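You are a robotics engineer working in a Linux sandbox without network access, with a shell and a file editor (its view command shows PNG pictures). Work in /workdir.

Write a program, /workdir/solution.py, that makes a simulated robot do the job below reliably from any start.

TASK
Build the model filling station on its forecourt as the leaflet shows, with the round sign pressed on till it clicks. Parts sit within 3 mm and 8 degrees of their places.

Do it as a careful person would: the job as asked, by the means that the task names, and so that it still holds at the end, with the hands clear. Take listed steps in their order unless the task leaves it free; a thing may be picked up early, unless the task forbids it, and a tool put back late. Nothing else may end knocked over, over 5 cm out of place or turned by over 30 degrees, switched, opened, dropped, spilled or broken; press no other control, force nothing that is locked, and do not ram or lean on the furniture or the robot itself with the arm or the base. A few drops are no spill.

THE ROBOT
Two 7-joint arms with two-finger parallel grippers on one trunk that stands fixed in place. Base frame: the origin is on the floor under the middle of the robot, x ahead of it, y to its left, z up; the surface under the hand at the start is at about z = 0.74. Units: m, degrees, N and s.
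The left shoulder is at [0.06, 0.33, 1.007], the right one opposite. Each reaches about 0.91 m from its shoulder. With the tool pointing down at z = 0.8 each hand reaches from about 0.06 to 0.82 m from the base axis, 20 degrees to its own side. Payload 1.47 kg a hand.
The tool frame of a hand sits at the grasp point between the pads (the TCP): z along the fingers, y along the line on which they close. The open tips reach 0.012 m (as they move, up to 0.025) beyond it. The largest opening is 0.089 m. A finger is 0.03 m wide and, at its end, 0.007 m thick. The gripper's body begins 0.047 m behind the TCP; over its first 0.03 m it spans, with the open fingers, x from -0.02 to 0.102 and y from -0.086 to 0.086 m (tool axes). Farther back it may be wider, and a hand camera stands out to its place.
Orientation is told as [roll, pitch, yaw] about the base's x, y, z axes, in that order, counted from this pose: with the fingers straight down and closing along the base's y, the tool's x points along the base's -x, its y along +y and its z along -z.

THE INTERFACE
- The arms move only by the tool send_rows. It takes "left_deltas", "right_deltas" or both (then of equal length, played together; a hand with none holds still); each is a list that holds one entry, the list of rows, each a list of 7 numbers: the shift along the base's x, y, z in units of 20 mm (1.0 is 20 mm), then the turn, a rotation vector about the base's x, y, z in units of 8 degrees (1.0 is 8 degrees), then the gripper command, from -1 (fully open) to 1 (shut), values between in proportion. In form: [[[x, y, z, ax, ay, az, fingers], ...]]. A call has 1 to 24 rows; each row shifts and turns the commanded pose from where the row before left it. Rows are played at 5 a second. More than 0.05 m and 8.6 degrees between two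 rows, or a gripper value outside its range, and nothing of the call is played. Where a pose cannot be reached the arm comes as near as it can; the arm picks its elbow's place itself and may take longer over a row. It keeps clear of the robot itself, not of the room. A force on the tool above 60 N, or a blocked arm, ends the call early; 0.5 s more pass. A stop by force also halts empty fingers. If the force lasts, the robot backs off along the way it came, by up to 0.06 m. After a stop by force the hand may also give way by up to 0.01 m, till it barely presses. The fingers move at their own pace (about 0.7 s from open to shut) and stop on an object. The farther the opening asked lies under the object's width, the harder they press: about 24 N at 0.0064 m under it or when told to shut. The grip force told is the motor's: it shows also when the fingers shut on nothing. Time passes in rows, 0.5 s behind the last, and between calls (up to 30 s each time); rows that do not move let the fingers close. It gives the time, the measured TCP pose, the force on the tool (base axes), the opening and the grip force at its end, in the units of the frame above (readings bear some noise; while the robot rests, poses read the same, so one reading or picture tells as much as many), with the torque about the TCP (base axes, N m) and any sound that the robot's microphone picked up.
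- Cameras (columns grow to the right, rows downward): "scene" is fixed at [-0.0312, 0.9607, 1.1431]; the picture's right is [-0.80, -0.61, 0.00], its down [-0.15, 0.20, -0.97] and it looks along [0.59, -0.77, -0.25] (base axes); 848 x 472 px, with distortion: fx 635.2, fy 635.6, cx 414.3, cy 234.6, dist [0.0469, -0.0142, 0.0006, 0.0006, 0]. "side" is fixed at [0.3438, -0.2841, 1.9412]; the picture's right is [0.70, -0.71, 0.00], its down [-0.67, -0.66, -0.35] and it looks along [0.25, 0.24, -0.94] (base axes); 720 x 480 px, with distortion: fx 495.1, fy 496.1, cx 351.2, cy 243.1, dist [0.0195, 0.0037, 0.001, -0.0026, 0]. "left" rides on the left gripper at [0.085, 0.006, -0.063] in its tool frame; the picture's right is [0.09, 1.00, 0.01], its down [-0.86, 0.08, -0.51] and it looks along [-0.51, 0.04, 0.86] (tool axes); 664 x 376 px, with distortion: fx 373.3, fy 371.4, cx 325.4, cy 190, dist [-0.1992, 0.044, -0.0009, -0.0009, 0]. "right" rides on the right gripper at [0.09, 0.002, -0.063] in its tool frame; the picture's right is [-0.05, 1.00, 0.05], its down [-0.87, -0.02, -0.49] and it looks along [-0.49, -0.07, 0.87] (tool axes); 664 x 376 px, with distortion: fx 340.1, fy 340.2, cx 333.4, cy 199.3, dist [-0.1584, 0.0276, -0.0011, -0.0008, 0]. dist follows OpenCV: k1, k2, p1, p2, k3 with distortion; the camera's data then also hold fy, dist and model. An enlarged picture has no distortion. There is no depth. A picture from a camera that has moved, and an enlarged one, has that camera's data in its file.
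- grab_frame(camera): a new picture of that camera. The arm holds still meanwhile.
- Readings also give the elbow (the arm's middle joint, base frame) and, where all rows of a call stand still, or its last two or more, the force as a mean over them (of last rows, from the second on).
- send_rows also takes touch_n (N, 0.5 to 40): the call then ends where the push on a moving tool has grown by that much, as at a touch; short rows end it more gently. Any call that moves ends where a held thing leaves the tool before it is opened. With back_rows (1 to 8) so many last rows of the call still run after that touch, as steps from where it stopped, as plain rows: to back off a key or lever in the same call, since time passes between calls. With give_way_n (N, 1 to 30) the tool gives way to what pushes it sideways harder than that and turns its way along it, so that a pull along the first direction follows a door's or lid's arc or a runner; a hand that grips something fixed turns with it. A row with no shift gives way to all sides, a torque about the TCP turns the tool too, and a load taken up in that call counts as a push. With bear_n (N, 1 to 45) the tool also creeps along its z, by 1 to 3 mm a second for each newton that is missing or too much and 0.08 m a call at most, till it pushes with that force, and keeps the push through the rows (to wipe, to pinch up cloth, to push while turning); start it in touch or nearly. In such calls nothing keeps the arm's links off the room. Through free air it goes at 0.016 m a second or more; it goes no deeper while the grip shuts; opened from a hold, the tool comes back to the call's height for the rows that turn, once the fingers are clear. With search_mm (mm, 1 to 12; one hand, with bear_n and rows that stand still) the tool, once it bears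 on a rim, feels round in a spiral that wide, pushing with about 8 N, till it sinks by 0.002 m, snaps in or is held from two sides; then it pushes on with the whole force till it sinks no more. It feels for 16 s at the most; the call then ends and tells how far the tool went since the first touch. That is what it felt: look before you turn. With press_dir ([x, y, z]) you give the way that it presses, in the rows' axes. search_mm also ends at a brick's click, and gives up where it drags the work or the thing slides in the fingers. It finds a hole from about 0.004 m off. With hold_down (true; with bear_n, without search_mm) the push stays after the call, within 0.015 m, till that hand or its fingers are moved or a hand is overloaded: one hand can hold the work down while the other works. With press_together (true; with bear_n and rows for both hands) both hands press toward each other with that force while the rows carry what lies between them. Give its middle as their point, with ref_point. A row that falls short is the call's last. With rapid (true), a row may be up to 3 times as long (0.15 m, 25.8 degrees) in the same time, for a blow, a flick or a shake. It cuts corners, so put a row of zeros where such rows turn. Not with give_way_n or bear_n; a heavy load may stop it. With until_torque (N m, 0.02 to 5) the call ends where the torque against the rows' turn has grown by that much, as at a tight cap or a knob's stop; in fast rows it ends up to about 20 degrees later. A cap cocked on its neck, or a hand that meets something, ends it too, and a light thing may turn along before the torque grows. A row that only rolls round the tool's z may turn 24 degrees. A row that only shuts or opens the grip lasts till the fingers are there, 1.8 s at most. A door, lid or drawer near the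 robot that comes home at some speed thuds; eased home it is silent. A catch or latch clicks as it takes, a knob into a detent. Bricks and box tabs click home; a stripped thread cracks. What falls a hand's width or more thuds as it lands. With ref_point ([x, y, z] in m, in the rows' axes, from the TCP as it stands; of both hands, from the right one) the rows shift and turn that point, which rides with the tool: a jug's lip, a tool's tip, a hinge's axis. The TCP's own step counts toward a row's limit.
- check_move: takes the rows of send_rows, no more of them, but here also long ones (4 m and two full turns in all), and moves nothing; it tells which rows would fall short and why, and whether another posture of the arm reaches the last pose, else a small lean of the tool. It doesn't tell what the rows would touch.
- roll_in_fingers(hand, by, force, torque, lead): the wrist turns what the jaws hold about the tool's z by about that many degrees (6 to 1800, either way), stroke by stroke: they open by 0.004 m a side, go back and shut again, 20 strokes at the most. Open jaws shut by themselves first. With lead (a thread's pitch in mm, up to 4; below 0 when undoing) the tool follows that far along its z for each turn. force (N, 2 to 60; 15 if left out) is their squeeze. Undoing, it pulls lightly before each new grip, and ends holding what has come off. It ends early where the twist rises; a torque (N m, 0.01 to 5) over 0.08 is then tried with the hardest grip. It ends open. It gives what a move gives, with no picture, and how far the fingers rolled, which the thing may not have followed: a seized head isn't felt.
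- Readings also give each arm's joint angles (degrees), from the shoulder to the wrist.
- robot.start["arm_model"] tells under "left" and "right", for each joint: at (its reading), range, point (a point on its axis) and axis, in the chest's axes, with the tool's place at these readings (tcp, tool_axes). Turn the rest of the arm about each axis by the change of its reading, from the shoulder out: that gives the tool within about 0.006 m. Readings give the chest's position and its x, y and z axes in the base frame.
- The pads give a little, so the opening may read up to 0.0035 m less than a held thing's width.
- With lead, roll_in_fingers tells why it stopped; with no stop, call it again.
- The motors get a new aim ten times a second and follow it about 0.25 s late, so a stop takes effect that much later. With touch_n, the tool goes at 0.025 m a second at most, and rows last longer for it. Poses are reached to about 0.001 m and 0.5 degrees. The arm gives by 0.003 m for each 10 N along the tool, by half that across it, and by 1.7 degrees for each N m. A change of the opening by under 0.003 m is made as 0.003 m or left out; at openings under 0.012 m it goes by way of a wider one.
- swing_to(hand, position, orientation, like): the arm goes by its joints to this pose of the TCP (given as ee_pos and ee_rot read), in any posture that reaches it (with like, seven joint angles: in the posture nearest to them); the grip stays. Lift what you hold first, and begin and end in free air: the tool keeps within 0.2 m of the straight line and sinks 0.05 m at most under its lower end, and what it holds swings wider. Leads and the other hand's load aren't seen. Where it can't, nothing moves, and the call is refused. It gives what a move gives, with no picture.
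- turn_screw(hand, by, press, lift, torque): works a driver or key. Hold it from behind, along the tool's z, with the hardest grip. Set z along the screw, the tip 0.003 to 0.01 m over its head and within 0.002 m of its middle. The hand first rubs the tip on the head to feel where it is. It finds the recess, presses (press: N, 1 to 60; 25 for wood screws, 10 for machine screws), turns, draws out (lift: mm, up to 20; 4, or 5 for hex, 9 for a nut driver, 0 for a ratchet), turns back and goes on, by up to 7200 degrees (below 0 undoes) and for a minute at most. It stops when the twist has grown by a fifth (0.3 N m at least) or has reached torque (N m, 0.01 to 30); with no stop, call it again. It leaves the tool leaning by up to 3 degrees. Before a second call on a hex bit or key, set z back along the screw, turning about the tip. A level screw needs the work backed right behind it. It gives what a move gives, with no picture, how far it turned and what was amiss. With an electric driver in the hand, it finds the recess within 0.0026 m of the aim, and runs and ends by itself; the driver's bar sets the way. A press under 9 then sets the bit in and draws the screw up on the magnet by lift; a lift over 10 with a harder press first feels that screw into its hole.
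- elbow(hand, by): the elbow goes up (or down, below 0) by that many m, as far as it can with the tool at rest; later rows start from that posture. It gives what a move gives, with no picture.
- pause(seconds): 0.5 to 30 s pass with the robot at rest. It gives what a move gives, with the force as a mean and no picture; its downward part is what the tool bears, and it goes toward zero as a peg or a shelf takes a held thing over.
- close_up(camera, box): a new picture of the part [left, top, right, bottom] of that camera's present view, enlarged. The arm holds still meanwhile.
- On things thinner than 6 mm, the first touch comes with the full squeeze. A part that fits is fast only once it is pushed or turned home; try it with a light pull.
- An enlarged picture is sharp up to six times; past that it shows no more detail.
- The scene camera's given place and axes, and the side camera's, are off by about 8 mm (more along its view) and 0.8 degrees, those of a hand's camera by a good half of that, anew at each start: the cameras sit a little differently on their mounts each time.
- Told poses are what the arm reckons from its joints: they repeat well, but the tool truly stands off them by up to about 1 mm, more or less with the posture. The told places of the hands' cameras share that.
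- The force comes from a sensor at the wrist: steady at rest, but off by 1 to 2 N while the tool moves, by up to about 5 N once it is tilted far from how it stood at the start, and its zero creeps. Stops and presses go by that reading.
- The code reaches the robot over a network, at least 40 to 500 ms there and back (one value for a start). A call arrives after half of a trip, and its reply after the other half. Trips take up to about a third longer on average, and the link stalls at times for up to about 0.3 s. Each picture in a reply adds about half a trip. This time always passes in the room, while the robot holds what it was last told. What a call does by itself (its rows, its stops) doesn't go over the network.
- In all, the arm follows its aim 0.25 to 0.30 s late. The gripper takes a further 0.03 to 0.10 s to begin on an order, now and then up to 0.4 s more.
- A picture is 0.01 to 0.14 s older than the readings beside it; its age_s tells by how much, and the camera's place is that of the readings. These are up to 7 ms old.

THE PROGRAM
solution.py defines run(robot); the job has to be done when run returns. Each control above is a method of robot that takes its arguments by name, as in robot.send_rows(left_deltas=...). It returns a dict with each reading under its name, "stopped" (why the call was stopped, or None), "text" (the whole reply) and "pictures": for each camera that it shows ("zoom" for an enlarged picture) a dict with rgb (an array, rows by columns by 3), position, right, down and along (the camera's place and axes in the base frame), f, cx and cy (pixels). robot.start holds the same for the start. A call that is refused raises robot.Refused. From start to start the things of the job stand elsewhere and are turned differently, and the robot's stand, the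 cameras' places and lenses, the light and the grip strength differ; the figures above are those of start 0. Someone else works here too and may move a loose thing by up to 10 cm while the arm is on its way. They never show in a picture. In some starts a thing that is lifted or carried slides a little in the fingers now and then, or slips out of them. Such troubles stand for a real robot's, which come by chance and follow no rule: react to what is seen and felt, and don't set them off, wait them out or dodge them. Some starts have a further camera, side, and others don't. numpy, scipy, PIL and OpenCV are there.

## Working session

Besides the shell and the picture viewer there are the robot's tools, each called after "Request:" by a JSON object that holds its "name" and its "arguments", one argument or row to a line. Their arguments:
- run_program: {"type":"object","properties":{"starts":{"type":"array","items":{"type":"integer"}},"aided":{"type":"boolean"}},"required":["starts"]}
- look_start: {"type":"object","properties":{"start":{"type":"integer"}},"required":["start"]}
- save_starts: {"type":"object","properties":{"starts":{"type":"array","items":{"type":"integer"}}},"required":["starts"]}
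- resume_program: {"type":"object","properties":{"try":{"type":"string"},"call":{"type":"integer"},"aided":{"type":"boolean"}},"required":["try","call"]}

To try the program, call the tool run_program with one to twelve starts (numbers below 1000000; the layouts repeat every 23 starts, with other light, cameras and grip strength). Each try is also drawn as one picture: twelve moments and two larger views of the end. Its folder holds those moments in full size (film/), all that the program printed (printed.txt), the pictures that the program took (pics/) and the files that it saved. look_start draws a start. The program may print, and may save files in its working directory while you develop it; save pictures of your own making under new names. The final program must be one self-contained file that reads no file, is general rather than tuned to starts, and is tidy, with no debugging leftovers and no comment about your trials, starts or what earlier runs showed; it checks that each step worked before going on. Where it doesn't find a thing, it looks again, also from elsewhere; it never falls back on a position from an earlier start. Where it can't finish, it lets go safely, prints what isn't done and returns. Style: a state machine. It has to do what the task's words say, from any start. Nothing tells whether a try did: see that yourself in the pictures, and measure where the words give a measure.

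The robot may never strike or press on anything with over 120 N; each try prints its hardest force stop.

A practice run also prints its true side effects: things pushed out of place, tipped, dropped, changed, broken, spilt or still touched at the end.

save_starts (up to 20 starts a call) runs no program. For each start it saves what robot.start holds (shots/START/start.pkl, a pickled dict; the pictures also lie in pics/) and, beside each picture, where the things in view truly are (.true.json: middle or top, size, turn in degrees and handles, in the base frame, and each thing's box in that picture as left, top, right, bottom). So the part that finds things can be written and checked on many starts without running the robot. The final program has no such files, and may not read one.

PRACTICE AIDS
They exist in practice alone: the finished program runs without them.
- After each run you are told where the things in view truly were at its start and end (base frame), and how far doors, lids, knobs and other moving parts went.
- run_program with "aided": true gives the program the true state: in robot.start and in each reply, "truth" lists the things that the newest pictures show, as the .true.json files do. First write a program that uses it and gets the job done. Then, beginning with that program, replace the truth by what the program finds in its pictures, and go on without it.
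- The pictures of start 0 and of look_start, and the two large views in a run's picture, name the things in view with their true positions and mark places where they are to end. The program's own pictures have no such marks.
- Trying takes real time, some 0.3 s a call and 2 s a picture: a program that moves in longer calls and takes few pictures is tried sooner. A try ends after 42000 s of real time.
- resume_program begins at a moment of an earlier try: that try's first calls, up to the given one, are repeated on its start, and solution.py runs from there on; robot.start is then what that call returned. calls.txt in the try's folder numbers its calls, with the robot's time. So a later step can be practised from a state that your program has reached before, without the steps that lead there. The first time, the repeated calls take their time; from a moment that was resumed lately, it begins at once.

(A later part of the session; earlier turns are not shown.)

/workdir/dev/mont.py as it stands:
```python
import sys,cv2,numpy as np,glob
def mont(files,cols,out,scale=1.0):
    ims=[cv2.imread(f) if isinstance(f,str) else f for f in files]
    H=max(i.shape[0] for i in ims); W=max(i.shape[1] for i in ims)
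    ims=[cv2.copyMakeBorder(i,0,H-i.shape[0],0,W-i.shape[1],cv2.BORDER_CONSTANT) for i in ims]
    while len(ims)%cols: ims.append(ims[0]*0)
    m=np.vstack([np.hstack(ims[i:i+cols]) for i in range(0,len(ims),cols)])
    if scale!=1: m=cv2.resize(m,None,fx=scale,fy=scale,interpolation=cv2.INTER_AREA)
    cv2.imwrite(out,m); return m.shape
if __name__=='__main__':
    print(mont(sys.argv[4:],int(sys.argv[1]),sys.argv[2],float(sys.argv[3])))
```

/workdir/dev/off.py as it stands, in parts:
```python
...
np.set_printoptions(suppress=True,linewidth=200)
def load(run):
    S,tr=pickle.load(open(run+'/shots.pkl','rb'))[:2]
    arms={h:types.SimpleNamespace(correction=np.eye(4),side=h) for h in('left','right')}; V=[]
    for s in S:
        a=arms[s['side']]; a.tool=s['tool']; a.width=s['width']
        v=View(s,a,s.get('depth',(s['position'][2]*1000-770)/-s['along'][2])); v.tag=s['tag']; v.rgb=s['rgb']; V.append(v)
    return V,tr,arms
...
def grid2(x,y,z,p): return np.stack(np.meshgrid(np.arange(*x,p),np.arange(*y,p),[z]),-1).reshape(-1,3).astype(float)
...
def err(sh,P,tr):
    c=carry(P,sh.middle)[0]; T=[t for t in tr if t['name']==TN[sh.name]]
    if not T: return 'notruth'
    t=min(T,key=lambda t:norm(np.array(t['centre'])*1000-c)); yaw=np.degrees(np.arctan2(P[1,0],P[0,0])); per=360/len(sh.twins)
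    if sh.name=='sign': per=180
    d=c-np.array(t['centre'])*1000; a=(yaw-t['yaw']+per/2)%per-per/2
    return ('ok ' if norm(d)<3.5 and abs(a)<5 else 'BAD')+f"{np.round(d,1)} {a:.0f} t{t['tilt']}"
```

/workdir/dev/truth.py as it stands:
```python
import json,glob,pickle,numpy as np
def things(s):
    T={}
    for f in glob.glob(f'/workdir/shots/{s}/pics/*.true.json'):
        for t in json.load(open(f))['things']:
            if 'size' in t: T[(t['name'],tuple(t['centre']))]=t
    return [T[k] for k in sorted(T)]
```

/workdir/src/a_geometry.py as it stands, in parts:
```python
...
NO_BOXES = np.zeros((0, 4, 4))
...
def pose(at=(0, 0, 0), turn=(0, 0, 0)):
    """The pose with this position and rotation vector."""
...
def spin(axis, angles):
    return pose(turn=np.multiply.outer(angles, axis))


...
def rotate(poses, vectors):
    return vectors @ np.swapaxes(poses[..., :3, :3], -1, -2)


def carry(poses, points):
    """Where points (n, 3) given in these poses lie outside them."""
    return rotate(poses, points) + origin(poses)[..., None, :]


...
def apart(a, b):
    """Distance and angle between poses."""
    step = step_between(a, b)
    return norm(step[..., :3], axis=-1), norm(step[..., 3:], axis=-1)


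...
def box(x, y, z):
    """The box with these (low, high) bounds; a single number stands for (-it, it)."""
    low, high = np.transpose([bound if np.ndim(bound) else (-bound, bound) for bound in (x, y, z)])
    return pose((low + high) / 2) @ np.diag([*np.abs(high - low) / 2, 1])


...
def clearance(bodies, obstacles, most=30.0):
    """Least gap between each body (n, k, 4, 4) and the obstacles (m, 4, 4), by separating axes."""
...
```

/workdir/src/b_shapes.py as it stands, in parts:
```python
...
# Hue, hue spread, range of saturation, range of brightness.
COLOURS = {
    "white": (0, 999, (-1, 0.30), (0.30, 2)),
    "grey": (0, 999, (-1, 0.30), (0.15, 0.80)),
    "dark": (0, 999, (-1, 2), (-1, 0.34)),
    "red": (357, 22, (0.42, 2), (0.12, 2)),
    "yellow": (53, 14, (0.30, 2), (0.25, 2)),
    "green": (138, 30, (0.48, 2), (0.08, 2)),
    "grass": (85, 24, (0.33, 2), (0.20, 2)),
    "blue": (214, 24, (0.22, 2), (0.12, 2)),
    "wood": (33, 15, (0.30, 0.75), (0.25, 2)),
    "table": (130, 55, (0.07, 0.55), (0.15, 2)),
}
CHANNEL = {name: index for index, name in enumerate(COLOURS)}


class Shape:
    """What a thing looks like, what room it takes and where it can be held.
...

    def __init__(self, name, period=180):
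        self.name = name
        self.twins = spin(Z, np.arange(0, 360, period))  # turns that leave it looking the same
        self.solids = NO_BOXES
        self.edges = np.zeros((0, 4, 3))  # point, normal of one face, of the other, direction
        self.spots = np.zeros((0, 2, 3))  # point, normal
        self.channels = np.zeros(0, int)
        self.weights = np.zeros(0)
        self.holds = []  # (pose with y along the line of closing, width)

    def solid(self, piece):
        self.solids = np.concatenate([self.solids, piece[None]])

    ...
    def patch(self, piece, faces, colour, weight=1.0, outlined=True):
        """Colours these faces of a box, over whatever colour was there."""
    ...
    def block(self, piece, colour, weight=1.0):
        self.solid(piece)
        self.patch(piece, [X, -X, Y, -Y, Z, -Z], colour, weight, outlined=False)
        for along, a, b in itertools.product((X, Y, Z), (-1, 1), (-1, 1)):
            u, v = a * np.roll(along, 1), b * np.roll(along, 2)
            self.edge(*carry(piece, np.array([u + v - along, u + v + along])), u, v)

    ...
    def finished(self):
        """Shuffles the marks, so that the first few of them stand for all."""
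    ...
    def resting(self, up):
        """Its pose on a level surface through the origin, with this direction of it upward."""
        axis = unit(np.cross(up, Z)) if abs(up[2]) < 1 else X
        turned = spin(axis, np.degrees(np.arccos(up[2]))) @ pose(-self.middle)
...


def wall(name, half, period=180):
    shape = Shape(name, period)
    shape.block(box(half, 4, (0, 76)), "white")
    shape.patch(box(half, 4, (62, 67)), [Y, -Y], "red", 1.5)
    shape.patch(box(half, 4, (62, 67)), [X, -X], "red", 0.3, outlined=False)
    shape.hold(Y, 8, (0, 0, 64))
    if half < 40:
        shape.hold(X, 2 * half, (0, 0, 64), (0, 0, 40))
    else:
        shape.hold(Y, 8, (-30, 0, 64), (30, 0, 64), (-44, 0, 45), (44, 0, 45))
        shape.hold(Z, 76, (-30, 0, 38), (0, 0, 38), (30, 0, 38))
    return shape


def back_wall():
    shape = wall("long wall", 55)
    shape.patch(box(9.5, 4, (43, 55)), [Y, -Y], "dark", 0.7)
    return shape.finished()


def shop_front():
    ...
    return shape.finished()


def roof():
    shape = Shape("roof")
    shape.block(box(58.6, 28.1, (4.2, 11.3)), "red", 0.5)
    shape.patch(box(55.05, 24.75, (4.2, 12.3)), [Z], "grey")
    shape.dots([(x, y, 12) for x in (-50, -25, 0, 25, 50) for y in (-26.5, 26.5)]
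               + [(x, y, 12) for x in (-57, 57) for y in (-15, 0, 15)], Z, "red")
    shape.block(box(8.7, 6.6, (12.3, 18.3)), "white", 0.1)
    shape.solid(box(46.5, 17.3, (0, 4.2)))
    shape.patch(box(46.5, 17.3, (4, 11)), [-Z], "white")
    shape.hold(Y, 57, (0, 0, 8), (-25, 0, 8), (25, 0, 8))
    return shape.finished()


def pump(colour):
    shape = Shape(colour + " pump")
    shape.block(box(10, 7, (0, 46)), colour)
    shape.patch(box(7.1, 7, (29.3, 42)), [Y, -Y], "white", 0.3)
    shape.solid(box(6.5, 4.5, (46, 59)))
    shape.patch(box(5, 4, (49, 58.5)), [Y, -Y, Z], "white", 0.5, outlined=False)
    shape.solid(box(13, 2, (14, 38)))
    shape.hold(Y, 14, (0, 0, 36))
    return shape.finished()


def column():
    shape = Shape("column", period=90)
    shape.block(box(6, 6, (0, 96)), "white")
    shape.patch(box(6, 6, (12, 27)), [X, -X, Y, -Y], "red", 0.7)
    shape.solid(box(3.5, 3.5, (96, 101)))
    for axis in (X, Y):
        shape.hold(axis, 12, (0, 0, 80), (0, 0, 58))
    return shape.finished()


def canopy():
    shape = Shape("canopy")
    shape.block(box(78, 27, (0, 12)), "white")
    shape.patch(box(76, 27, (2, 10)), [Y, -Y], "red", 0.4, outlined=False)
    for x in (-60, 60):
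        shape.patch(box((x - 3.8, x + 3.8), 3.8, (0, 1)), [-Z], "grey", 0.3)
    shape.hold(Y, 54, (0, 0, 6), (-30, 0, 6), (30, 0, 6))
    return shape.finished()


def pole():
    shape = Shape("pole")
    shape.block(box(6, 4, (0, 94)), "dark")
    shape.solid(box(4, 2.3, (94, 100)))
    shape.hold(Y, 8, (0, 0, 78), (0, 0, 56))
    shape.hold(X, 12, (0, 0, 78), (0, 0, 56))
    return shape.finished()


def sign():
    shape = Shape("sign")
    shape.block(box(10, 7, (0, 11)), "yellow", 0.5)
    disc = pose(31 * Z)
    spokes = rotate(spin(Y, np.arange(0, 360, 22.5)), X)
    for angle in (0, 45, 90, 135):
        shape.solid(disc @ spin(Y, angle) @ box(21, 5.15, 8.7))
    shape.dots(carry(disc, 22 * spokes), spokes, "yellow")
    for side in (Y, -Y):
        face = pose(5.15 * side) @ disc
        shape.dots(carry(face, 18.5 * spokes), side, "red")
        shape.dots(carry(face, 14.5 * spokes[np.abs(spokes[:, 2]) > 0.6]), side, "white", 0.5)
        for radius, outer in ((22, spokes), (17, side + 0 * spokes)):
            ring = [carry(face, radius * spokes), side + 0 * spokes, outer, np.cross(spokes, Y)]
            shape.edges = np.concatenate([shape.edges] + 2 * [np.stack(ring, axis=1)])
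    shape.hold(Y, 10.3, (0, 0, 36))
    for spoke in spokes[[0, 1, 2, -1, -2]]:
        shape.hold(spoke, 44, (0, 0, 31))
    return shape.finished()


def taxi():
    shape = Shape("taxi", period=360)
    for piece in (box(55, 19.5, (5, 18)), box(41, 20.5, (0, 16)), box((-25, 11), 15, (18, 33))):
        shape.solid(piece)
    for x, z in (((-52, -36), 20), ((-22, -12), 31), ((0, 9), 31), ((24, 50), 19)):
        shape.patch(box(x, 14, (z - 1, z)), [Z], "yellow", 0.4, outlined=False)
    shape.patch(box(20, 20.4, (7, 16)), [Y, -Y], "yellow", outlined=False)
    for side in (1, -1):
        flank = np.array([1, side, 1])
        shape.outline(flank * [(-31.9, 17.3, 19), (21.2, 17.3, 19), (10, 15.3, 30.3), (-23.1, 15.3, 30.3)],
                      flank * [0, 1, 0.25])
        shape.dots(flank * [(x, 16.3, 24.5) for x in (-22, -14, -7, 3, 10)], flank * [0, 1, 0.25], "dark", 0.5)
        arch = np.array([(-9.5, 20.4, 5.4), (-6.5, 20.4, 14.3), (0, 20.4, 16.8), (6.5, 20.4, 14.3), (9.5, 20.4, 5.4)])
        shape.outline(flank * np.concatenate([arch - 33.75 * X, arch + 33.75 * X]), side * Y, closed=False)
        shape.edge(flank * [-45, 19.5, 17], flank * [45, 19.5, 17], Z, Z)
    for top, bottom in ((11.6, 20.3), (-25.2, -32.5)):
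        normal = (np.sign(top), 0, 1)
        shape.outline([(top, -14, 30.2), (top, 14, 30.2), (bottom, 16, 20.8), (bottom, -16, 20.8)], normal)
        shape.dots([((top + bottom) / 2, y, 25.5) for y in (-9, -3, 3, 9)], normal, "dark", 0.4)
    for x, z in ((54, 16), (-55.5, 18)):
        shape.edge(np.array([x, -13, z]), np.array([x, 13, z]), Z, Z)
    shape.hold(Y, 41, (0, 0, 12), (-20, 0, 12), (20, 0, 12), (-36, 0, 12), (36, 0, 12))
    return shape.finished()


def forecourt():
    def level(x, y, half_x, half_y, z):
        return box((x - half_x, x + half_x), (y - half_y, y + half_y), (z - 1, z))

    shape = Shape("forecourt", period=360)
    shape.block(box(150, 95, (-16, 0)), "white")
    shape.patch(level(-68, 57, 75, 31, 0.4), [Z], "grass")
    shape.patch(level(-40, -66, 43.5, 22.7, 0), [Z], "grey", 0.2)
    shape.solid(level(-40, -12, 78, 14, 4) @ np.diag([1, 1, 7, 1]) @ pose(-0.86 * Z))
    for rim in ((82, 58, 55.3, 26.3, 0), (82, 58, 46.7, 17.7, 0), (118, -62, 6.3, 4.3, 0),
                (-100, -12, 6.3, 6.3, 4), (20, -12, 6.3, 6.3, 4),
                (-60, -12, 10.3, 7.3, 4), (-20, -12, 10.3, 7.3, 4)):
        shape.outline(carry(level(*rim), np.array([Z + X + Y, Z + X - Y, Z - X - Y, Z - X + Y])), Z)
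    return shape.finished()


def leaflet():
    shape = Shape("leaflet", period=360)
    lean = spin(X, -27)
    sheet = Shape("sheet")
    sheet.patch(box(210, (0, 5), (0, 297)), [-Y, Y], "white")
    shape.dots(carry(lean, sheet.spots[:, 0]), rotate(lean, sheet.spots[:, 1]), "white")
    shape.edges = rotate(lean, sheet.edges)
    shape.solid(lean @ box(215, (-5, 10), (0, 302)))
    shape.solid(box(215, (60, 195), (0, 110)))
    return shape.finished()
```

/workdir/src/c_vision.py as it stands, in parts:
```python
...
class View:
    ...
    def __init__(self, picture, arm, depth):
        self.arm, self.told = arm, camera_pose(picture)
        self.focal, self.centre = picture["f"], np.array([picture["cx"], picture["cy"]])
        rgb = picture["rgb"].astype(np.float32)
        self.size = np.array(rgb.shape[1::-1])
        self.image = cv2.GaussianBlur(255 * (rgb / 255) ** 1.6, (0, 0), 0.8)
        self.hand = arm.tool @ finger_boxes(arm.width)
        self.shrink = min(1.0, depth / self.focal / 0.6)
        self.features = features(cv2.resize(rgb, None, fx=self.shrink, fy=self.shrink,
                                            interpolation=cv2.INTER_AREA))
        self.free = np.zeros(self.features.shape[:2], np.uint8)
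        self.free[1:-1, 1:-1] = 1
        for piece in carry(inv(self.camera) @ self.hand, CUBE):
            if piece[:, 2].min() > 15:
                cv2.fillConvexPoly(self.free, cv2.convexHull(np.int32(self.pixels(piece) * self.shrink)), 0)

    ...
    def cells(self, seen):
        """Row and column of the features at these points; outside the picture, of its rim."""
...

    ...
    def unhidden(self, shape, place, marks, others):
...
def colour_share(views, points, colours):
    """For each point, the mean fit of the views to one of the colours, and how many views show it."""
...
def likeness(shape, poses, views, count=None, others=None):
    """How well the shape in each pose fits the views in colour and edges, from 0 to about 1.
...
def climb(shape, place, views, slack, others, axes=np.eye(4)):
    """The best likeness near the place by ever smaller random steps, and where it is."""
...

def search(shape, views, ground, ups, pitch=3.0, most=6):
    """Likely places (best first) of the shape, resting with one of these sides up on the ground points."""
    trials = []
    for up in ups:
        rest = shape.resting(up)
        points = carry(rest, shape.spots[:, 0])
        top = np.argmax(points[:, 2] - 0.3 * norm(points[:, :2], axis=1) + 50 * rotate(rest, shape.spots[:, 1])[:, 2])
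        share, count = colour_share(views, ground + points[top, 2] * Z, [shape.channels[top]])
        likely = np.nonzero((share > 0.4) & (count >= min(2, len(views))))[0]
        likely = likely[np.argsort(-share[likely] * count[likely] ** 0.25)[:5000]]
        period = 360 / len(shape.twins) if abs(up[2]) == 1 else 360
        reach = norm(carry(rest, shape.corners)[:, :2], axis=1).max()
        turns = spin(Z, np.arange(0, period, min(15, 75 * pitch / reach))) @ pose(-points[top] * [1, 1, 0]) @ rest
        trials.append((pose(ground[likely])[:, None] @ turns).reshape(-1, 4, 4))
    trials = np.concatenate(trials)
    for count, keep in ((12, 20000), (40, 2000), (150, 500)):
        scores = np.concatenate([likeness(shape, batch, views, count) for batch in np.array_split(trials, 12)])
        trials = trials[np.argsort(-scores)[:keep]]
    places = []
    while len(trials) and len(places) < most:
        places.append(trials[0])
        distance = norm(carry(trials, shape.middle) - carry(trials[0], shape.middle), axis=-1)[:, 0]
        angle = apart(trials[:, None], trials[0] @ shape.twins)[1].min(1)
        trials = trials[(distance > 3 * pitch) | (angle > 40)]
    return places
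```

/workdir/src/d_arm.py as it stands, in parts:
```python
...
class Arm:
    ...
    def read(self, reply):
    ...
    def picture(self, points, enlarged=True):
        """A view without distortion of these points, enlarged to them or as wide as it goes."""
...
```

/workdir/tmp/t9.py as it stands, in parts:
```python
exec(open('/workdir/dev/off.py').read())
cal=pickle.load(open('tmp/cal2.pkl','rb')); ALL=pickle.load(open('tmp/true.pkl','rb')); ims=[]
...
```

View /workdir/tmp/m.png

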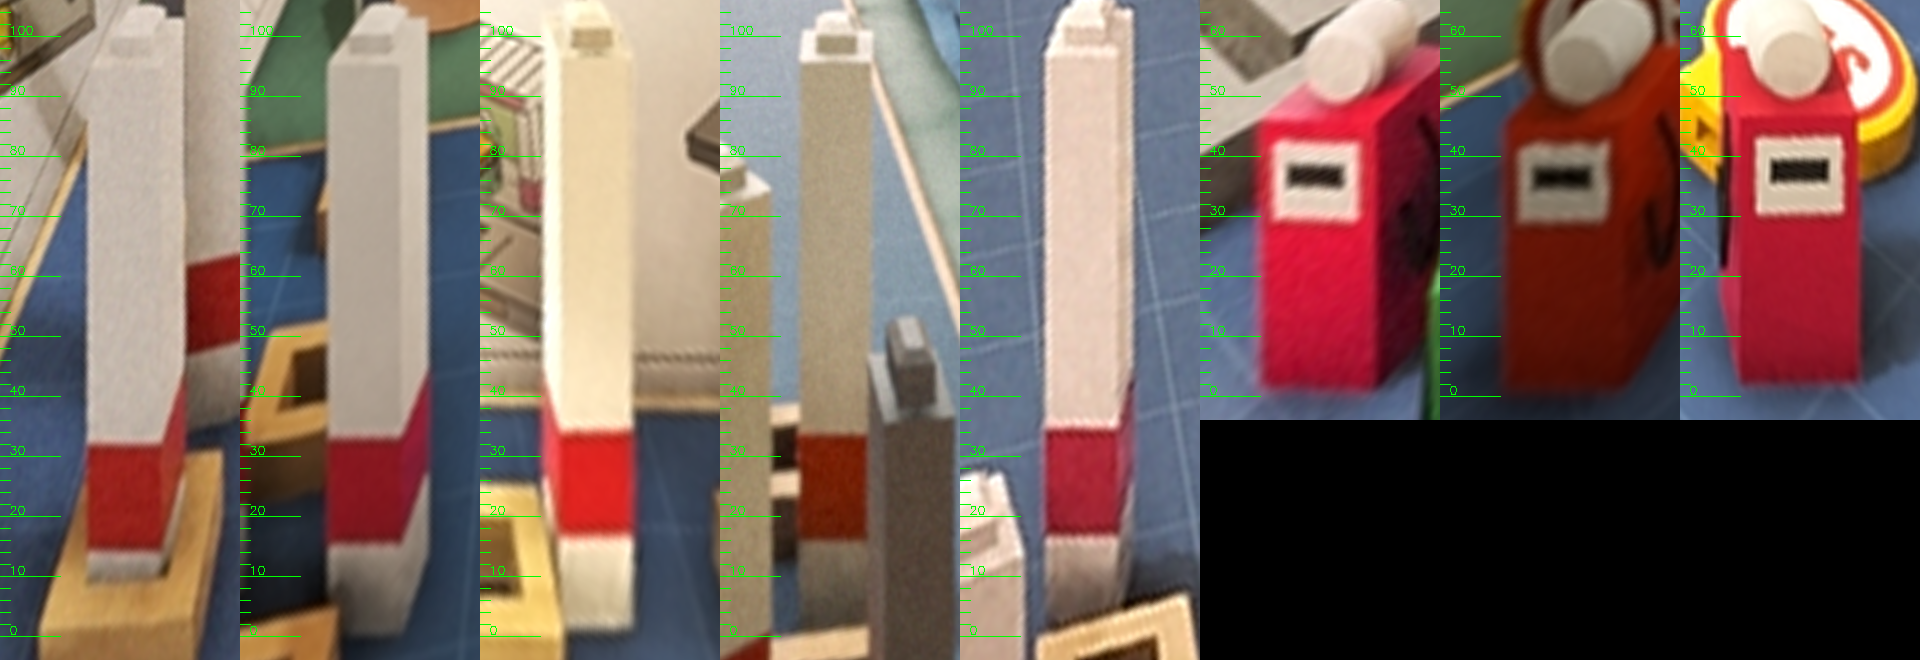

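```bash
cd /workdir && cat dev/exp1.py; head -c 2500 runs/015_start0/printed.txt; echo; tail -5 runs/015_start0/calls.txt | cut -c1-300
```

```text
def run(robot):
    b=B(robot)
    try: go(b,robot)
    finally: b.save()
def tip(w): return 0.012+np.sqrt(.055**2-(w/2-.009)**2)-.042
F0=np.array([.626,-.00486,.76339]); FY=-85.88; ZB=F0[2]-.016
def M(p=(0,0,0),R=np.eye(3)):
    T=np.eye(4); T[:3,3]=p; T[:3,:3]=R; return T
FT=M(F0,Rz(FY))
def raw(b,h,rows,**kw):
    b.last=b.r.send_rows(**{h+'_deltas':[[list(Rz(FY)@np.array(d)/20)+[0,0,0,b.g[h]] for d in rows]]},**kw)
def trial(b,h,xy,yaw,w,ztip,sock,zrim,tyaw,half,tilts,tilt=0,modes='ab',release=True):
    b.log=lambda *a:None
    Rg=Rot.from_euler('y',tilt,degrees=True).as_matrix()
    R=Rz(yaw)@Rg@R0; g=np.array([0,0,ztip])-(Rg@R0)[:,2]*tip(w)
    p=np.array([*xy,ZB])+Rz(yaw)@g
    b.swing(h,p+[0,0,.12],R); b.grip(h,w+.012); b.move(h,p+[0,0,.045],R); b.move(h,p,R,touch_n=5); b.grip(h,0)
    pm,Rm=b.pose(h); g=Rz(yaw).T@(pm-[*xy,ZB]); g[1]=0
    G=M(R=Rz(tyaw))@M(g,Rg@R0)     # tool in the foot frame (forecourt axes)
    b.move(h,p+[0,0,.12])
    S=FT@M([*sock,zrim]); c=np.array([*half,0])/1000; sg=np.sign(half)
    Rt=Rot.from_rotvec([-sg[1]*tilts[1],sg[0]*tilts[0],0],degrees=True).as_matrix()
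    def at(d,Rt=Rt): T=S@M(c+np.array(d)/1000,Rt)@M(-c)@G; return T[:3,3],T[:3,:3]
    def say(tag):
        L=b.last; P=np.linalg.inv(S)@M(*b.pose(h))@np.linalg.inv(G); e=(P[:3,:3]@c+P[:3,3]-c)*1000
        print(f'{tag:7s}',np.round(e,1),np.round(Rot.from_matrix(P[:3,:3]).as_rotvec(degrees=True),1),'F',np.round(Rz(FY).T@L[h+'_force'],1),L[h+'_grip_width'],L['time_s'],(L['stopped'] or '')[:60],[l for l in L['text'].split('\n') if not l.startswith(('left_','right_','chest','time_s','left joints','right joints','stopped'))]); return e
    o=-1.5*sg
    b.swing(h,*at([*o,100])); b.move(h,*at([*o,10]))
    for i,m in enumerate(modes):
        b.move(h,*at([*o,2])); b.move(h,*at([*o,1.5])); say('--'+m)
        raw(b,h,[[0,0,-.7]]*8,touch_n=2); e=say('touch'); d=np.r_[.7*sg-e[:2],0]
        if m=='a': raw(b,h,[d/10]*10+[[0,0,0]]*3,bear_n=2,press_dir=[0,0,-1]); e=say('slide')
        if m=='b':
            raw(b,h,[[0,0,-.8]]+[d/8+[0,0,-.08]]*8); say('slide'); raw(b,h,[[0,0,-.7]]*4,touch_n=4); e=say('down')
        if m=='c': raw(b,h,[d/10]*10+[[0,0,0]]*3,bear_n=3,give_way_n=2,press_dir=[0,0,-1]); e=say('slide')
        b.move(h,*at([0,0,e[2]],np.eye(3)),ang=1.5); say('level')
        raw(b,h,[[0,0,-1.5]]*12,touch_n=5); say('seat')
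        b.zoom(h,F0+Rz(FY)@[*sock,zrim+.01],.08,'in')
        if i<len(modes)-1: raw(b,h,[[0,0,5]]*4); say('up')
    b.grip(h,w+.01); b.rel(h,[0,0,.15],5)
def go(b,robot):
    b.swing('right',[0.45,-0.25,1.05],rpy2R([0,0,180]))
    trial(b,'right',(.6684,-.2048),117.84,.014,.02,(-.06,-.012),.004,180,(10,7),(4,4),0,'abc')
    trial(b,'right',(.7857,-.2039),180.05,.012,.06,(-.1,-.012),.004,270,(6,6),(4,4),15,'abc')
    b.swing('right',[0.4,-0.5,1.05],rpy2R([0,0,180]))
    b.swing('left',[0.45,0.3,1.05],rpy2R([0,0,180]))
    trial(b,'left',(.657,.2597),93.75,.008,.045,(.082,.036),0,180,(55,-4),(1,4),15,'abc')
    h='left'; b.grip(h,0); b.swing(h,F0+Rz(FY)@[-.17,0,.1],rpy2R([0,0,180])); b.move(h,F0+Rz(FY)@[-.162,0,.014])
    for i in range(14):
        raw(b,h,[[1,0,0]]); print(np.round(Rz(FY).T@(b.pose(h)[0]-F0)*1000,1),np.round(Rz(FY).T@b.last[h+'_force'],1))
    raw(b,h,[[-5,0,30]]*3)
[ 12 -16   0 120   0  76  12] 0.0 swing right [ 0.45 -0.25  1.05] -> [0.4498, -0.2503, 1.0499] [-0.2, 0.0, -179.9] None F [-0.1, 0.0, 0.3] w 0.0889 0.1 q [ 12 -16   0 120   0  76  11] t 5.3 []
[12 32  0 82  0 66 74] 0.0 [ 33  47   0  57   6  78 118] 0.0 --a     [-0.9 -1.8  0.2] [-4.2  3.9  0.1] F [ 0.2 -0.1  0. ] 0.014 25.1  []
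touch   [-0.9 -1.8 -1.1] [-4.2  3.9  0.1] F [0.1 0.1 0.1] 0.014 27.4 stopped in row 6 (right hand): the force on the tool changed []
slide   [-0.5 -0.4 -8.2] [-4.2  4.1  0. ] F [ 1.3 -3.6  2. ] 0.014 31.0  []
level   [-0.5  0.9 -8. ] [-0.1  0.3 -0. ] F [ 0.6 -1.8  2.9] 0.014 32.8  []
seat    [-0.4  1.  -7.9] [ 0.2 -0.1 -0. ] F [-0.5  0.   0.2] 0.014 34.6 stopped in row 4 (right hand): the force on the tool changed []
up      [ 0.7  1.8 12.5] [ 0.3 -0.1 -0. ] F [-0.  -0.2 -0.4] 0.014 37.2  []
--b     [-1.2 -1.7  1.6] [-4.2  3.7  0. ] F [-0.2  0.  -0.2] 0.014 39.8  []
touch   [-1.5 -1.3 -1. ] [-4.2  3.8  0. ] F [0.1 0.2 0.3] 0.014 42.3 stopped in row 8 (right hand): the force on the tool changed []
slide   [-0.2  0.6 -2.3] [-4.2  4.   0. ] F [-2.4  0.5  0. ] 0.014 45.2  []
down    [-0.2  0.8 -4.9] [-4.2  4.1  0. ] F [-3.2  0.3  0.4] 0.014 47.0  []
level   [ 0.9  0.4 -5.2] [ 0.4 -0.1 -0. ] F [-3.1  0.9 -1. ] 0.014 48.9  []
seat    [ 1.   1.  -7.6] [ 0.3 -0.2 -0. ] F [-1.7 -0.2  0.5] 0.014 51.0 stopped in row 6 (right hand): the force on the tool changed []
up      [ 2.   0.  12.4] [ 0.3 -0.3 -0. ] F [ 0.4  0.3 -0.3] 0.014 53.5  []
--c     [-2.3 -1.2  2.2] [-3.8  4.1  0.1] F [ 0.1 -0.1 -0.3] 0.014 56.2  []
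touch   [-2.2 -1.2 -1.1] [-3.9  4.1  0.1] F [-0.4  0.1  0.4] 0.014 58.6 stopped in row 7 (right hand): the force on the tool changed []
slide   [ 0.5  0.4 -8. ] [-3.9  4.2  0.1] F [-0.8 -0.5  0.4] 0.014 62.2  []
level   [ 1.3  0.8 -7.5] [ 0.1  0.1 -0.2] F [ 0.1  0.1 -0.1] 0.014 64.1  []
seat    [ 0.7  0.9 -7.8] [ 0.1  0.2 -0.1] F [ 0.2 -0.   0.4] 0.014 65.8 stopped in row 4 (right hand): the force on the tool changed []
[11 44  0 60 -3 61 12] 0.0 [38 36  0 72 -3 61 36] 0.0 --a     [-1.2 -2.6  1.4] [-4.3  4.   0.4] F [-0.1 -0.3 -0.3] 0.0119 89.5  []
touch   [-1.3 -2.2 -1. ] [-4.2  4.   0.4] F [-0.  -0.2  0.8] 0.0119 91.7 stopped in row 6 (right hand): the force on the tool changed []
slide   [ 0.9  0.4 -5.2] [-4.3  4.   0.4] F [-0.  -0.6  0. ] 0.0119 95.3  []
level   [ 0.8  0.3 -5.3] [0.  0.1 0. ] F [ 0.3 -0.4  0. ] 0.0119 97.1  []
seat    [  0.5   0.5 -14.1] [0.  0.1 0. ] F [ 0.4 -0.2  0.9] 0.0119 100.2 stopped in row 10 (right hand):
122 233.7 s send_rows
123 234.9 s send_rows
124 236.1 s send_rows
125 237.4 s send_rows
126 239.0 s send_rows
```

```bash
cd /workdir && python3 - <<'E'
s=open('src/b_shapes.py').read()
a=s.index('COLOURS = {'); b=s.index('CHANNEL =')
s=s[:a]+'''COLOURS = {
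    "white": (0, 999, (-1, 0.26), (0.30, 2)),
    "bright": (0, 999, (-1, 0.26), (0.56, 2)),
    "grey": (0, 999, (-1, 0.36), (0.10, 0.62)),
    "dark": (0, 999, (-1, 2), (-1, 0.40)),
    "red": (2, 24, (0.32, 2), (0.12, 2)),
    "yellow": (51, 18, (0.26, 2), (0.22, 2)),
    "green": (144, 34, (0.40, 2), (0.08, 2)),
    "grass": (82, 24, (0.33, 2), (0.20, 2)),
    "blue": (214, 24, (0.22, 2), (0.12, 2)),
    "wood": (33, 15, (0.26, 0.75), (0.25, 2)),
    "table": (135, 55, (0.07, 0.55), (0.10, 2)),
}
'''+s[b:]
s=s.replace('''    def __init__(self, name, period=180):
        self.name = name
''','''    def __init__(self, name, period=180, ups=(Z, X, -X, Y, -Y, -Z)):
        self.name = name
        self.ups = ups  # the sides that can be uppermost when it rests
''')
s=s.replace('''    shape = Shape(name, period)
    shape.block(box(half, 4, (0, 76)), "white")''','''    shape = Shape(name, period, ups=(Z, Y, X, -Z) + (-Y, -X) * (period == 360))
    shape.block(box(half, 4, (0, 76)), "white")''')
s=s.replace('Shape("roof")','Shape("roof", ups=(Z, -Z, Y))').replace('Shape(colour + " pump")','Shape(colour + " pump", ups=(Z, Y, X))')
s=s.replace('Shape("column", period=90)','Shape("column", period=90, ups=(Z, Y))').replace('Shape("canopy")','Shape("canopy", ups=(Z, -Z, Y))')
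s=s.replace('Shape("pole")','Shape("pole", ups=(Z, Y, X))').replace('Shape("sign")','Shape("sign", ups=(Y, Z))').replace('Shape("taxi", period=360)','Shape("taxi", period=360, ups=(Z, Y, -Y))')
s=s.replace('period=180, ups=(Z, X, -X, Y, -Y, -Z))','period=180, ups=(Z,))')
s=s.replace('box(6, 6, (12, 27))','box(6, 6, (15, 33))').replace('shape.solid(box(3.5, 3.5, (96, 101)))','shape.block(box(3.5, 3.5, (96, 100.5)), "white", 0.1)')
s=s.replace('''box(6, 4, (0, 94)), "dark")
    shape.solid(box(4, 2.3, (94, 100)))''','''box(6, 4, (0, 94)), "grey")
    shape.block(box(4, 2.3, (94, 99.5)), "white", 0.1)''')
s=s.replace('''def back_wall():''','''def short_wall():
    return wall("short wall", 17.6).finished()


def back_wall():''')
s=s.replace('''    shape.block(box(150, 95, (-16, 0)), "white")
''','''    shape.block(box(150, 95, (-16, 0)), "white", 0.05)
    shape.patch(box(150, 95, (-1, 0)), [Z], "white", outlined=False)
''')
s=s.replace('''def leaflet():''','''def board():
    shape = Shape("board")
    shape.block(box(350, 160, (0, 8)), "blue")
    return shape.finished()


def leaflet():''')
open('src/b_shapes.py','w').write(s)

s=open('src/c_vision.py').read()
s=s.replace('''        rgb = picture["rgb"].astype(np.float32)
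''','''        self.rgb = picture["rgb"]
        rgb = np.float32(self.rgb * arm.gains)
''')
a=s.index('def search(')
s=s[:a]+'''def sightings(shape, place, views, others):
    """How many of the views would show a good part of the shape."""
    count = 0
    for view in views:
        _, seen, facing = view.facing(place, shape.spots)
        shown = facing * view.free[view.cells(seen)] * view.unhidden(shape, place, shape.spots, others)
        count += shown @ shape.weights > 0.4 * (facing @ shape.weights)
    return count


def search(shape, views, ground, ups, others, pitch=3.0, most=5):
    """Likely places (best first) of the shape, resting with one of these sides up on the ground points."""
    trials = []
    for up in ups:
        rest = shape.resting(up)
        points = carry(rest, shape.spots[:, 0])
        top = np.argmax(points[:, 2] - 0.3 * norm(points[:, :2], axis=1) + 50 * rotate(rest, shape.spots[:, 1])[:, 2])
        channel = CHANNEL["bright"] if shape.channels[top] == CHANNEL["white"] else shape.channels[top]
        tops = ground + points[top, 2] * Z
        share, count = colour_share(views, tops, [channel])
        likely = np.nonzero((share > 0.25) & (count >= min(2, len(views))))[0]
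        likely = likely[np.argsort(-share[likely] * count[likely] ** 0.25)[:8000]]
        likely = likely[clearance(pose(tops[likely])[:, None], others, 1.0) > 0][:1500]
        period = 360 / len(shape.twins) if abs(up[2]) == 1 else 360
        reach = norm(carry(rest, shape.corners)[:, :2], axis=1).max()
        turns = spin(Z, np.arange(0, period, min(15, 90 * pitch / reach))) @ pose(-points[top] * [1, 1, 0]) @ rest
        trials.append((pose(ground[likely])[:, None] @ turns).reshape(-1, 4, 4))
    trials = np.concatenate(trials)
    if not len(trials):
        return []
    for count, keep in ((12, 10000), (40, 1500), (150, 1500)):
        batches = np.array_split(trials, len(trials) * count // 100000 + 1)
        trials = trials[np.argsort(-np.concatenate([likeness(shape, batch, views, count) for batch in batches]))[:keep]]
    trials = trials[clearance(trials[:, None] @ shape.solids, others, 1.0) > -4]
    places = []
    while len(trials) and len(places) < most:
        places.append(trials[0])
        distance = norm(carry(trials, shape.middle) - carry(trials[0], shape.middle), axis=-1)[:, 0]
        angle = apart(trials[:, None], trials[0] @ shape.twins)[1].min(1)
        trials = trials[(distance > 3 * pitch) | (angle > 40)]
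    return places
'''
open('src/c_vision.py','w').write(s)
s=open('dev/off.py').read()
s=s.replace("correction=np.eye(4),side=h)","correction=np.eye(4),side=h,gains=np.array(gains or [1,1,1.]))").replace("def load(run):","def load(run,gains=None):")
s=s.replace("a=(yaw-t['yaw']+per/2)","a=(yaw+90*(sh.name=='short wall')-t['yaw']+per/2)")
s+='''
GAINS={0:[205,187,171],10:[210,197,179],13:[196,192,175],19:[194,182,170],2:[216,193,177],9:[189,181,178]}
GAINS={k:list(np.mean(v)/np.array(v)) for k,v in GAINS.items()}
'''
open('dev/off.py','w').write(s)
E
cat > tmp/t5.py <<'E'
exec(open('/workdir/dev/off.py').read())
cal=pickle.load(open('tmp/cal2.pkl','rb')); ALL=pickle.load(open('tmp/true.pkl','rb'))
K=[canopy(),back_wall(),shop_front(),roof(),taxi(),column(),pole(),short_wall(),sign(),pump('red'),pump('green')]; FC=forecourt(); LF=leaflet(); KN={s.name:s for s in K+[FC]}
for s in sys.argv[1:]:
    run='runs/019_start'+s
    V,tr,arms=load(run,GAINS[int(s)]); F=cal[run][0]['left']
    for h,a in arms.items(): a.correction=cal[run][1][h]
    g=grid2((-520,520),(-330,210),-24,3); on=(abs(g[:,0])<352)&(abs(g[:,1]-30)<162); g[on,2]=-16; g=g[(abs(g[:,0])>150)|(abs(g[:,1])>95)]
    vs=[v for v in V if v.tag in('wide','over')]
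    print(run); LP=F@pose([366,188,-24]); oth=np.concatenate([F@FC.solids,LP@LF.solids])
    t0=time.time(); ov=[v for v in V if v.tag=='over']; c=search(LF,ov,carry(F,grid2((-700,700),(-500,500),-24,12)),[Z],F@FC.solids,12)
    r=sorted([climb(LF,p,ov,[15,15,.1,.1,.1,4],NO_BOXES) for p in c],key=lambda x:-x[0]); print('leaflet',round(time.time()-t0,1),[(round(s,2),np.round(apart(P,LP))) for s,P in r])
    for sh in K:
        t0=time.time(); c=search(sh,vs,carry(F,g),[Z,Y] if sh.name=='sign' else [Z],oth); t1=time.time()
        r=sorted([climb(sh,p,vs,[2,2,2,1.5,1.5,4],oth) for p in c],key=lambda x:-x[0])
        print(f"{sh.name:11}{t1-t0:.1f} {time.time()-t1:.1f}",' '.join(f"{s:.2f}{'+' if err(sh,P,tr)[0]=='o' else ' '}" for s,P in r),err(sh,r[0][1],tr) if r else '')
        if sh.name!='long wall': oth=np.concatenate([oth]+[P@KN[n].solids for n,P in ALL[run] if n==sh.name or (n,sh.name)==('long wall','shop front')])
E
(python3 tmp/t5.py 0 2 13 > tmp/o1.txt &  python3 tmp/t5.py 10 19 9 > tmp/o2.txt; wait); cat tmp/o1.txt tmp/o2.txt
```

```text
runs/019_start0
leaflet 0.5 [(np.float64(0.0), array([149., 154.])), (np.float64(0.0), array([788.,  87.])), (np.float64(0.0), array([450.,  63.])), (np.float64(0.0), array([485.,  40.])), (np.float64(0.0), array([552.,  13.]))]
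canopy     2.4 0.8 0.82+ 0.59  0.55  0.49  0.46  ok [-0.1  1.2 -0.7] 0 t0
long wall  1.9 0.9 0.86+ 0.71+ 0.56  0.42  0.34  ok [ 0.3 -0.1 -0.5] -0 t0
shop front 3.0 1.0 0.63+ 0.62+ 0.62  0.61  0.53  ok [ 0.4  0.8 -0.5] 0 t0
roof       2.1 0.9 0.64+ 0.64+ 0.60+ 0.13  0.07  ok [ 0.1  0.8 -0.7] 0 t0
taxi       2.7 0.9 0.68+ 0.67+ 0.65  0.61+ 0.55  ok [-0.4  0.5  0.1] -1 t0
column     0.8 0.9 0.55+ 0.48+ 0.42  0.38  0.28  ok [0.4 0.3 0.3] -0 t0
pole       1.2 0.8 0.55  0.46  0.36  0.36  0.33  BAD[0.5 1.3 4.5] 10 t0
short wall 1.1 1.0 0.67+ 0.54+ 0.51+ 0.50+ 0.41  ok [ 1.5 -1.   0. ] -4 t0
sign       2.3 1.0 0.59+ 0.58+ 0.43  0.34  0.25  ok [0.1 0.2 0.1] -0 t93
red pump   1.1 0.9 0.69+ 0.35  0.33  0.19  0.07  ok [0.6 0.  1.1] 3 t0
green pump 1.0 1.0 0.67+ 0.40  0.31  0.10  0.02  ok [ 0.4  0.8 -0.2] -1 t0
runs/019_start2
leaflet 0.5 [(np.float64(0.0), array([777.,   7.])), (np.float64(0.0), array([721.,  98.])), (np.float64(0.0), array([742.,   7.])), (np.float64(0.0), array([735.,  93.])), (np.float64(0.0), array([729.,  93.]))]
canopy     2.4 0.8 0.82+ 0.79  0.54  0.45  0.38  ok [-2.5  0.1  1. ] 0 t5
long wall  1.7 0.9 0.82+ 0.63+ 0.51  0.50  0.50  ok [ 0.8 -0.1  0.9] -0 t0
shop front 3.0 1.0 0.73+ 0.68+ 0.61  0.58  0.40  ok [-1.1 -0.   0.8] 1 t0
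roof       1.9 1.0 0.03  0.03  0.03  0.03  0.02  BAD[-220.1 -421.1   -9.9] -89 t0
taxi       2.6 0.9 0.33  0.33+ 0.33+ 0.32  0.30  BAD[-9.9 -8.4  1.9] -180 t0
column     0.8 0.9 0.62+ 0.62+ 0.41  0.41  0.36  ok [-0.6  1.7  0.8] 3 t0
pole       1.3 0.8 0.31  0.29  0.29  0.28  0.27  BAD[-325.6  202.2   -6.9] -65 t0
short wall 1.1 1.0 0.61+ 0.59+ 0.56+ 0.25  0.23  ok [-1.6 -0.4  0.4] 1 t0
sign       2.2 1.0 0.60+ 0.59+ 0.53+ 0.27  0.19  ok [0.  0.4 0.8] -2 t93
red pump   1.0 1.0 0.44+ 0.27  0.23  0.17  0.06  ok [-0.8  1.8  2.1] 2 t0
green pump 1.1 1.0 0.48+ 0.25  0.23  0.07  0.00  ok [-0.2  0.7  1. ] -3 t0
runs/019_start13
leaflet 0.6 [(np.float64(0.0), array([114., 167.])), (np.float64(0.0), array([150., 149.])), (np.float64(0.0), array([187., 166.])), (np.float64(0.0), array([153., 161.])), (np.float64(0.0), array([155., 147.]))]
canopy     2.5 0.8 0.76  0.55  0.51  0.49  0.45  BAD[0.2 3.2 3. ] 1 t0
long wall  1.8 0.9 0.74+ 0.73+ 0.46  0.41  0.40  ok [-0.2 -0.5  0.3] -0 t0
shop front 3.0 0.9 0.62  0.55  0.52  0.49+ 0.48  BAD[-88.1 -23.6   0.5] 180 t0
roof       2.0 0.9 0.96+ 0.95+ 0.92+ 0.89  0.45  ok [ 0.2  0.8 -0.2] 0 t0
taxi       2.7 0.8 0.82+ 0.81+ 0.65  0.63  0.51  ok [-0.8 -0.3  0.1] 1 t0
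column     0.8 0.9 0.51+ 0.49  0.44+ 0.41  0.36  ok [-0.6 -0.   0.9] -1 t0
pole       1.1 0.8 0.50  0.42  0.42  0.40  0.27  BAD[3.  0.8 0.7] 12 t0
short wall 1.0 0.9 0.72+ 0.71+ 0.62+ 0.45+ 0.35  ok [ 0.3 -0.4  0.5] -2 t0
sign       2.0 1.0 0.54+ 0.52+ 0.38  0.36  0.31  ok [-0.1  0.6  1.5] -0 t93
red pump   1.0 1.0 0.63+ 0.49  0.31  0.30  0.23  ok [0.4 0.2 0.5] -1 t0
green pump 1.0 0.9 0.51+ 0.25  0.25  0.00  0.00  ok [ 0.2  1.  -1.7] -1 t0
runs/019_start10
leaflet 0.5 [(np.float64(0.0), array([540., 167.])), (np.float64(0.0), array([241., 171.])), (np.float64(0.0), array([632., 139.])), (np.float64(0.0), array([596., 148.]))]
canopy     2.4 0.8 0.93+ 0.71  0.60  0.56  0.54  ok [-0.5 -1.3 -0.7] -0 t0
long wall  2.0 0.9 0.69  0.66+ 0.64  0.56  0.45  BAD[-104.9   -3.5    0.2] -0 t0
shop front 3.0 1.0 0.91+ 0.89+ 0.59  0.55  0.50  ok [-0.1 -0.4  0.2] -0 t0
roof       1.9 0.9 0.85+ 0.85+ 0.83+ 0.80+ 0.10  ok [ 0.3 -0.6  0.5] 0 t0
taxi       2.4 0.8 0.54+ 0.51+ 0.43  0.38  0.17  ok [-0.  -0.7  2. ] 3 t0
column     0.9 0.9 0.61+ 0.50  0.37+ 0.28  0.14  ok [-1.  -1.2 -0.1] -0 t0
pole       1.3 0.8 0.44  0.43  0.42  0.42  0.37  BAD[-386.6  159.2  -14. ] 42 t0
short wall 1.1 1.0 0.69+ 0.65+ 0.64+ 0.57+ 0.44  ok [0.9 0.  0.1] -0 t0
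sign       2.0 1.1 0.32+ 0.18  0.09  0.05  0.02  ok [-0.6 -1.4 -0.5] 0 t0
red pump   1.0 1.0 0.76+ 0.37  0.36  0.15  0.11  ok [-0.4 -1.8  0.6] -2 t0
green pump 1.0 1.0 0.65+ 0.39  0.25  0.11  0.10  ok [-0.8 -0.9 -0.1] 1 t0
runs/019_start19
leaflet 0.5 [(np.float64(0.0), array([721.,  93.])), (np.float64(0.0), array([643., 161.])), (np.float64(0.0), array([214., 149.])), (np.float64(0.0), array([616., 152.])), (np.float64(0.0), array([707.,  97.]))]
canopy     2.4 0.8 0.76+ 0.73+ 0.53  0.48  0.46  ok [1.1 0.1 1. ] 0 t0
long wall  1.8 0.8 0.71+ 0.70+ 0.70  0.67  0.49  ok [0.1 0.2 0.3] -0 t0
shop front 3.1 1.0 0.86+ 0.63  0.61  0.55  0.51  ok [ 1.1 -0.9  0.5] -0 t0
roof       1.9 0.2 0.02  BAD[ 107.7 -133.2  -11.6] 16 t0
taxi       2.6 1.0 0.75  0.75  0.75  0.59  0.53  BAD[3.3 1.5 1.1] -0 t0
column     1.2 0.9 0.56+ 0.56  0.47  0.36  0.19  ok [ 0.3  0.2 -0.1] 1 t0
pole       1.1 0.8 0.41  0.40  0.39  0.39  0.38  BAD[-16.5 141.5 -11.5] 25 t0
short wall 1.2 1.0 0.70+ 0.70+ 0.67+ 0.56  0.47  ok [ 0.8 -1.1  0.4] -0 t0
sign       2.2 1.1 0.59+ 0.58+ 0.34  0.31  0.20  ok [0.4 0.9 0.3] -2 t93
red pump   1.3 1.0 0.66+ 0.49  0.44  0.27  0.25  ok [1.  0.1 0.1] -0 t0
green pump 1.2 1.1 0.43+ 0.35  0.20  0.07  0.07  ok [ 0.8  1.  -0.1] 3 t0
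runs/019_start9
leaflet 0.6 [(np.float64(0.0), array([776.,  86.])), (np.float64(0.0), array([822.,  86.])), (np.float64(0.0), array([771.,  91.])), (np.float64(0.0), array([805.,  91.])), (np.float64(0.0), array([795.,  91.]))]
canopy     2.3 0.8 0.39  0.39  0.36  0.36  0.36  BAD[-179.6 -650.8   -6.3] 84 t0
long wall  1.9 0.9 0.66+ 0.52  0.35  0.31  0.26  ok [-1.1 -0.3  2.9] -1 t0
shop front 2.9 0.9 0.63  0.62+ 0.58  0.56  0.40  BAD[69.6 12.6  3. ] 0 t0
roof       2.0 0.9 0.43+ 0.15  0.12  0.05  0.02  ok [ 0.2 -0.9  1.8] -0 t0
taxi       2.6 0.8 0.35  0.32+ 0.27  0.27  0.21  BAD[-0.6 -1.4  3.5] -0 t0
column     1.1 0.8 0.53+ 0.46+ 0.34  0.31  0.18  ok [ 0.2 -0.4 -0. ] 1 t0
pole       1.1 0.7 0.45  0.40  0.38  0.36  0.35  BAD[-41.6 117.1  -8.7] 43 t0
short wall 1.4 0.9 0.65+ 0.61+ 0.58+ 0.17  0.16  ok [ 0.5 -0.1  3. ] 0 t0
sign       2.2 1.0 0.06  0.05  0.05  0.04  0.03  BAD[ 52.2 138.8  15.4] -48 t90
red pump   1.2 0.9 0.54+ 0.31  0.25  0.17  0.16  ok [-0.2  0.6  1.6] -5 t0
green pump 1.2 0.9 0.52  0.40  0.24  0.22  0.11  BAD[0.1 0.4 0.2] 6 t0
```

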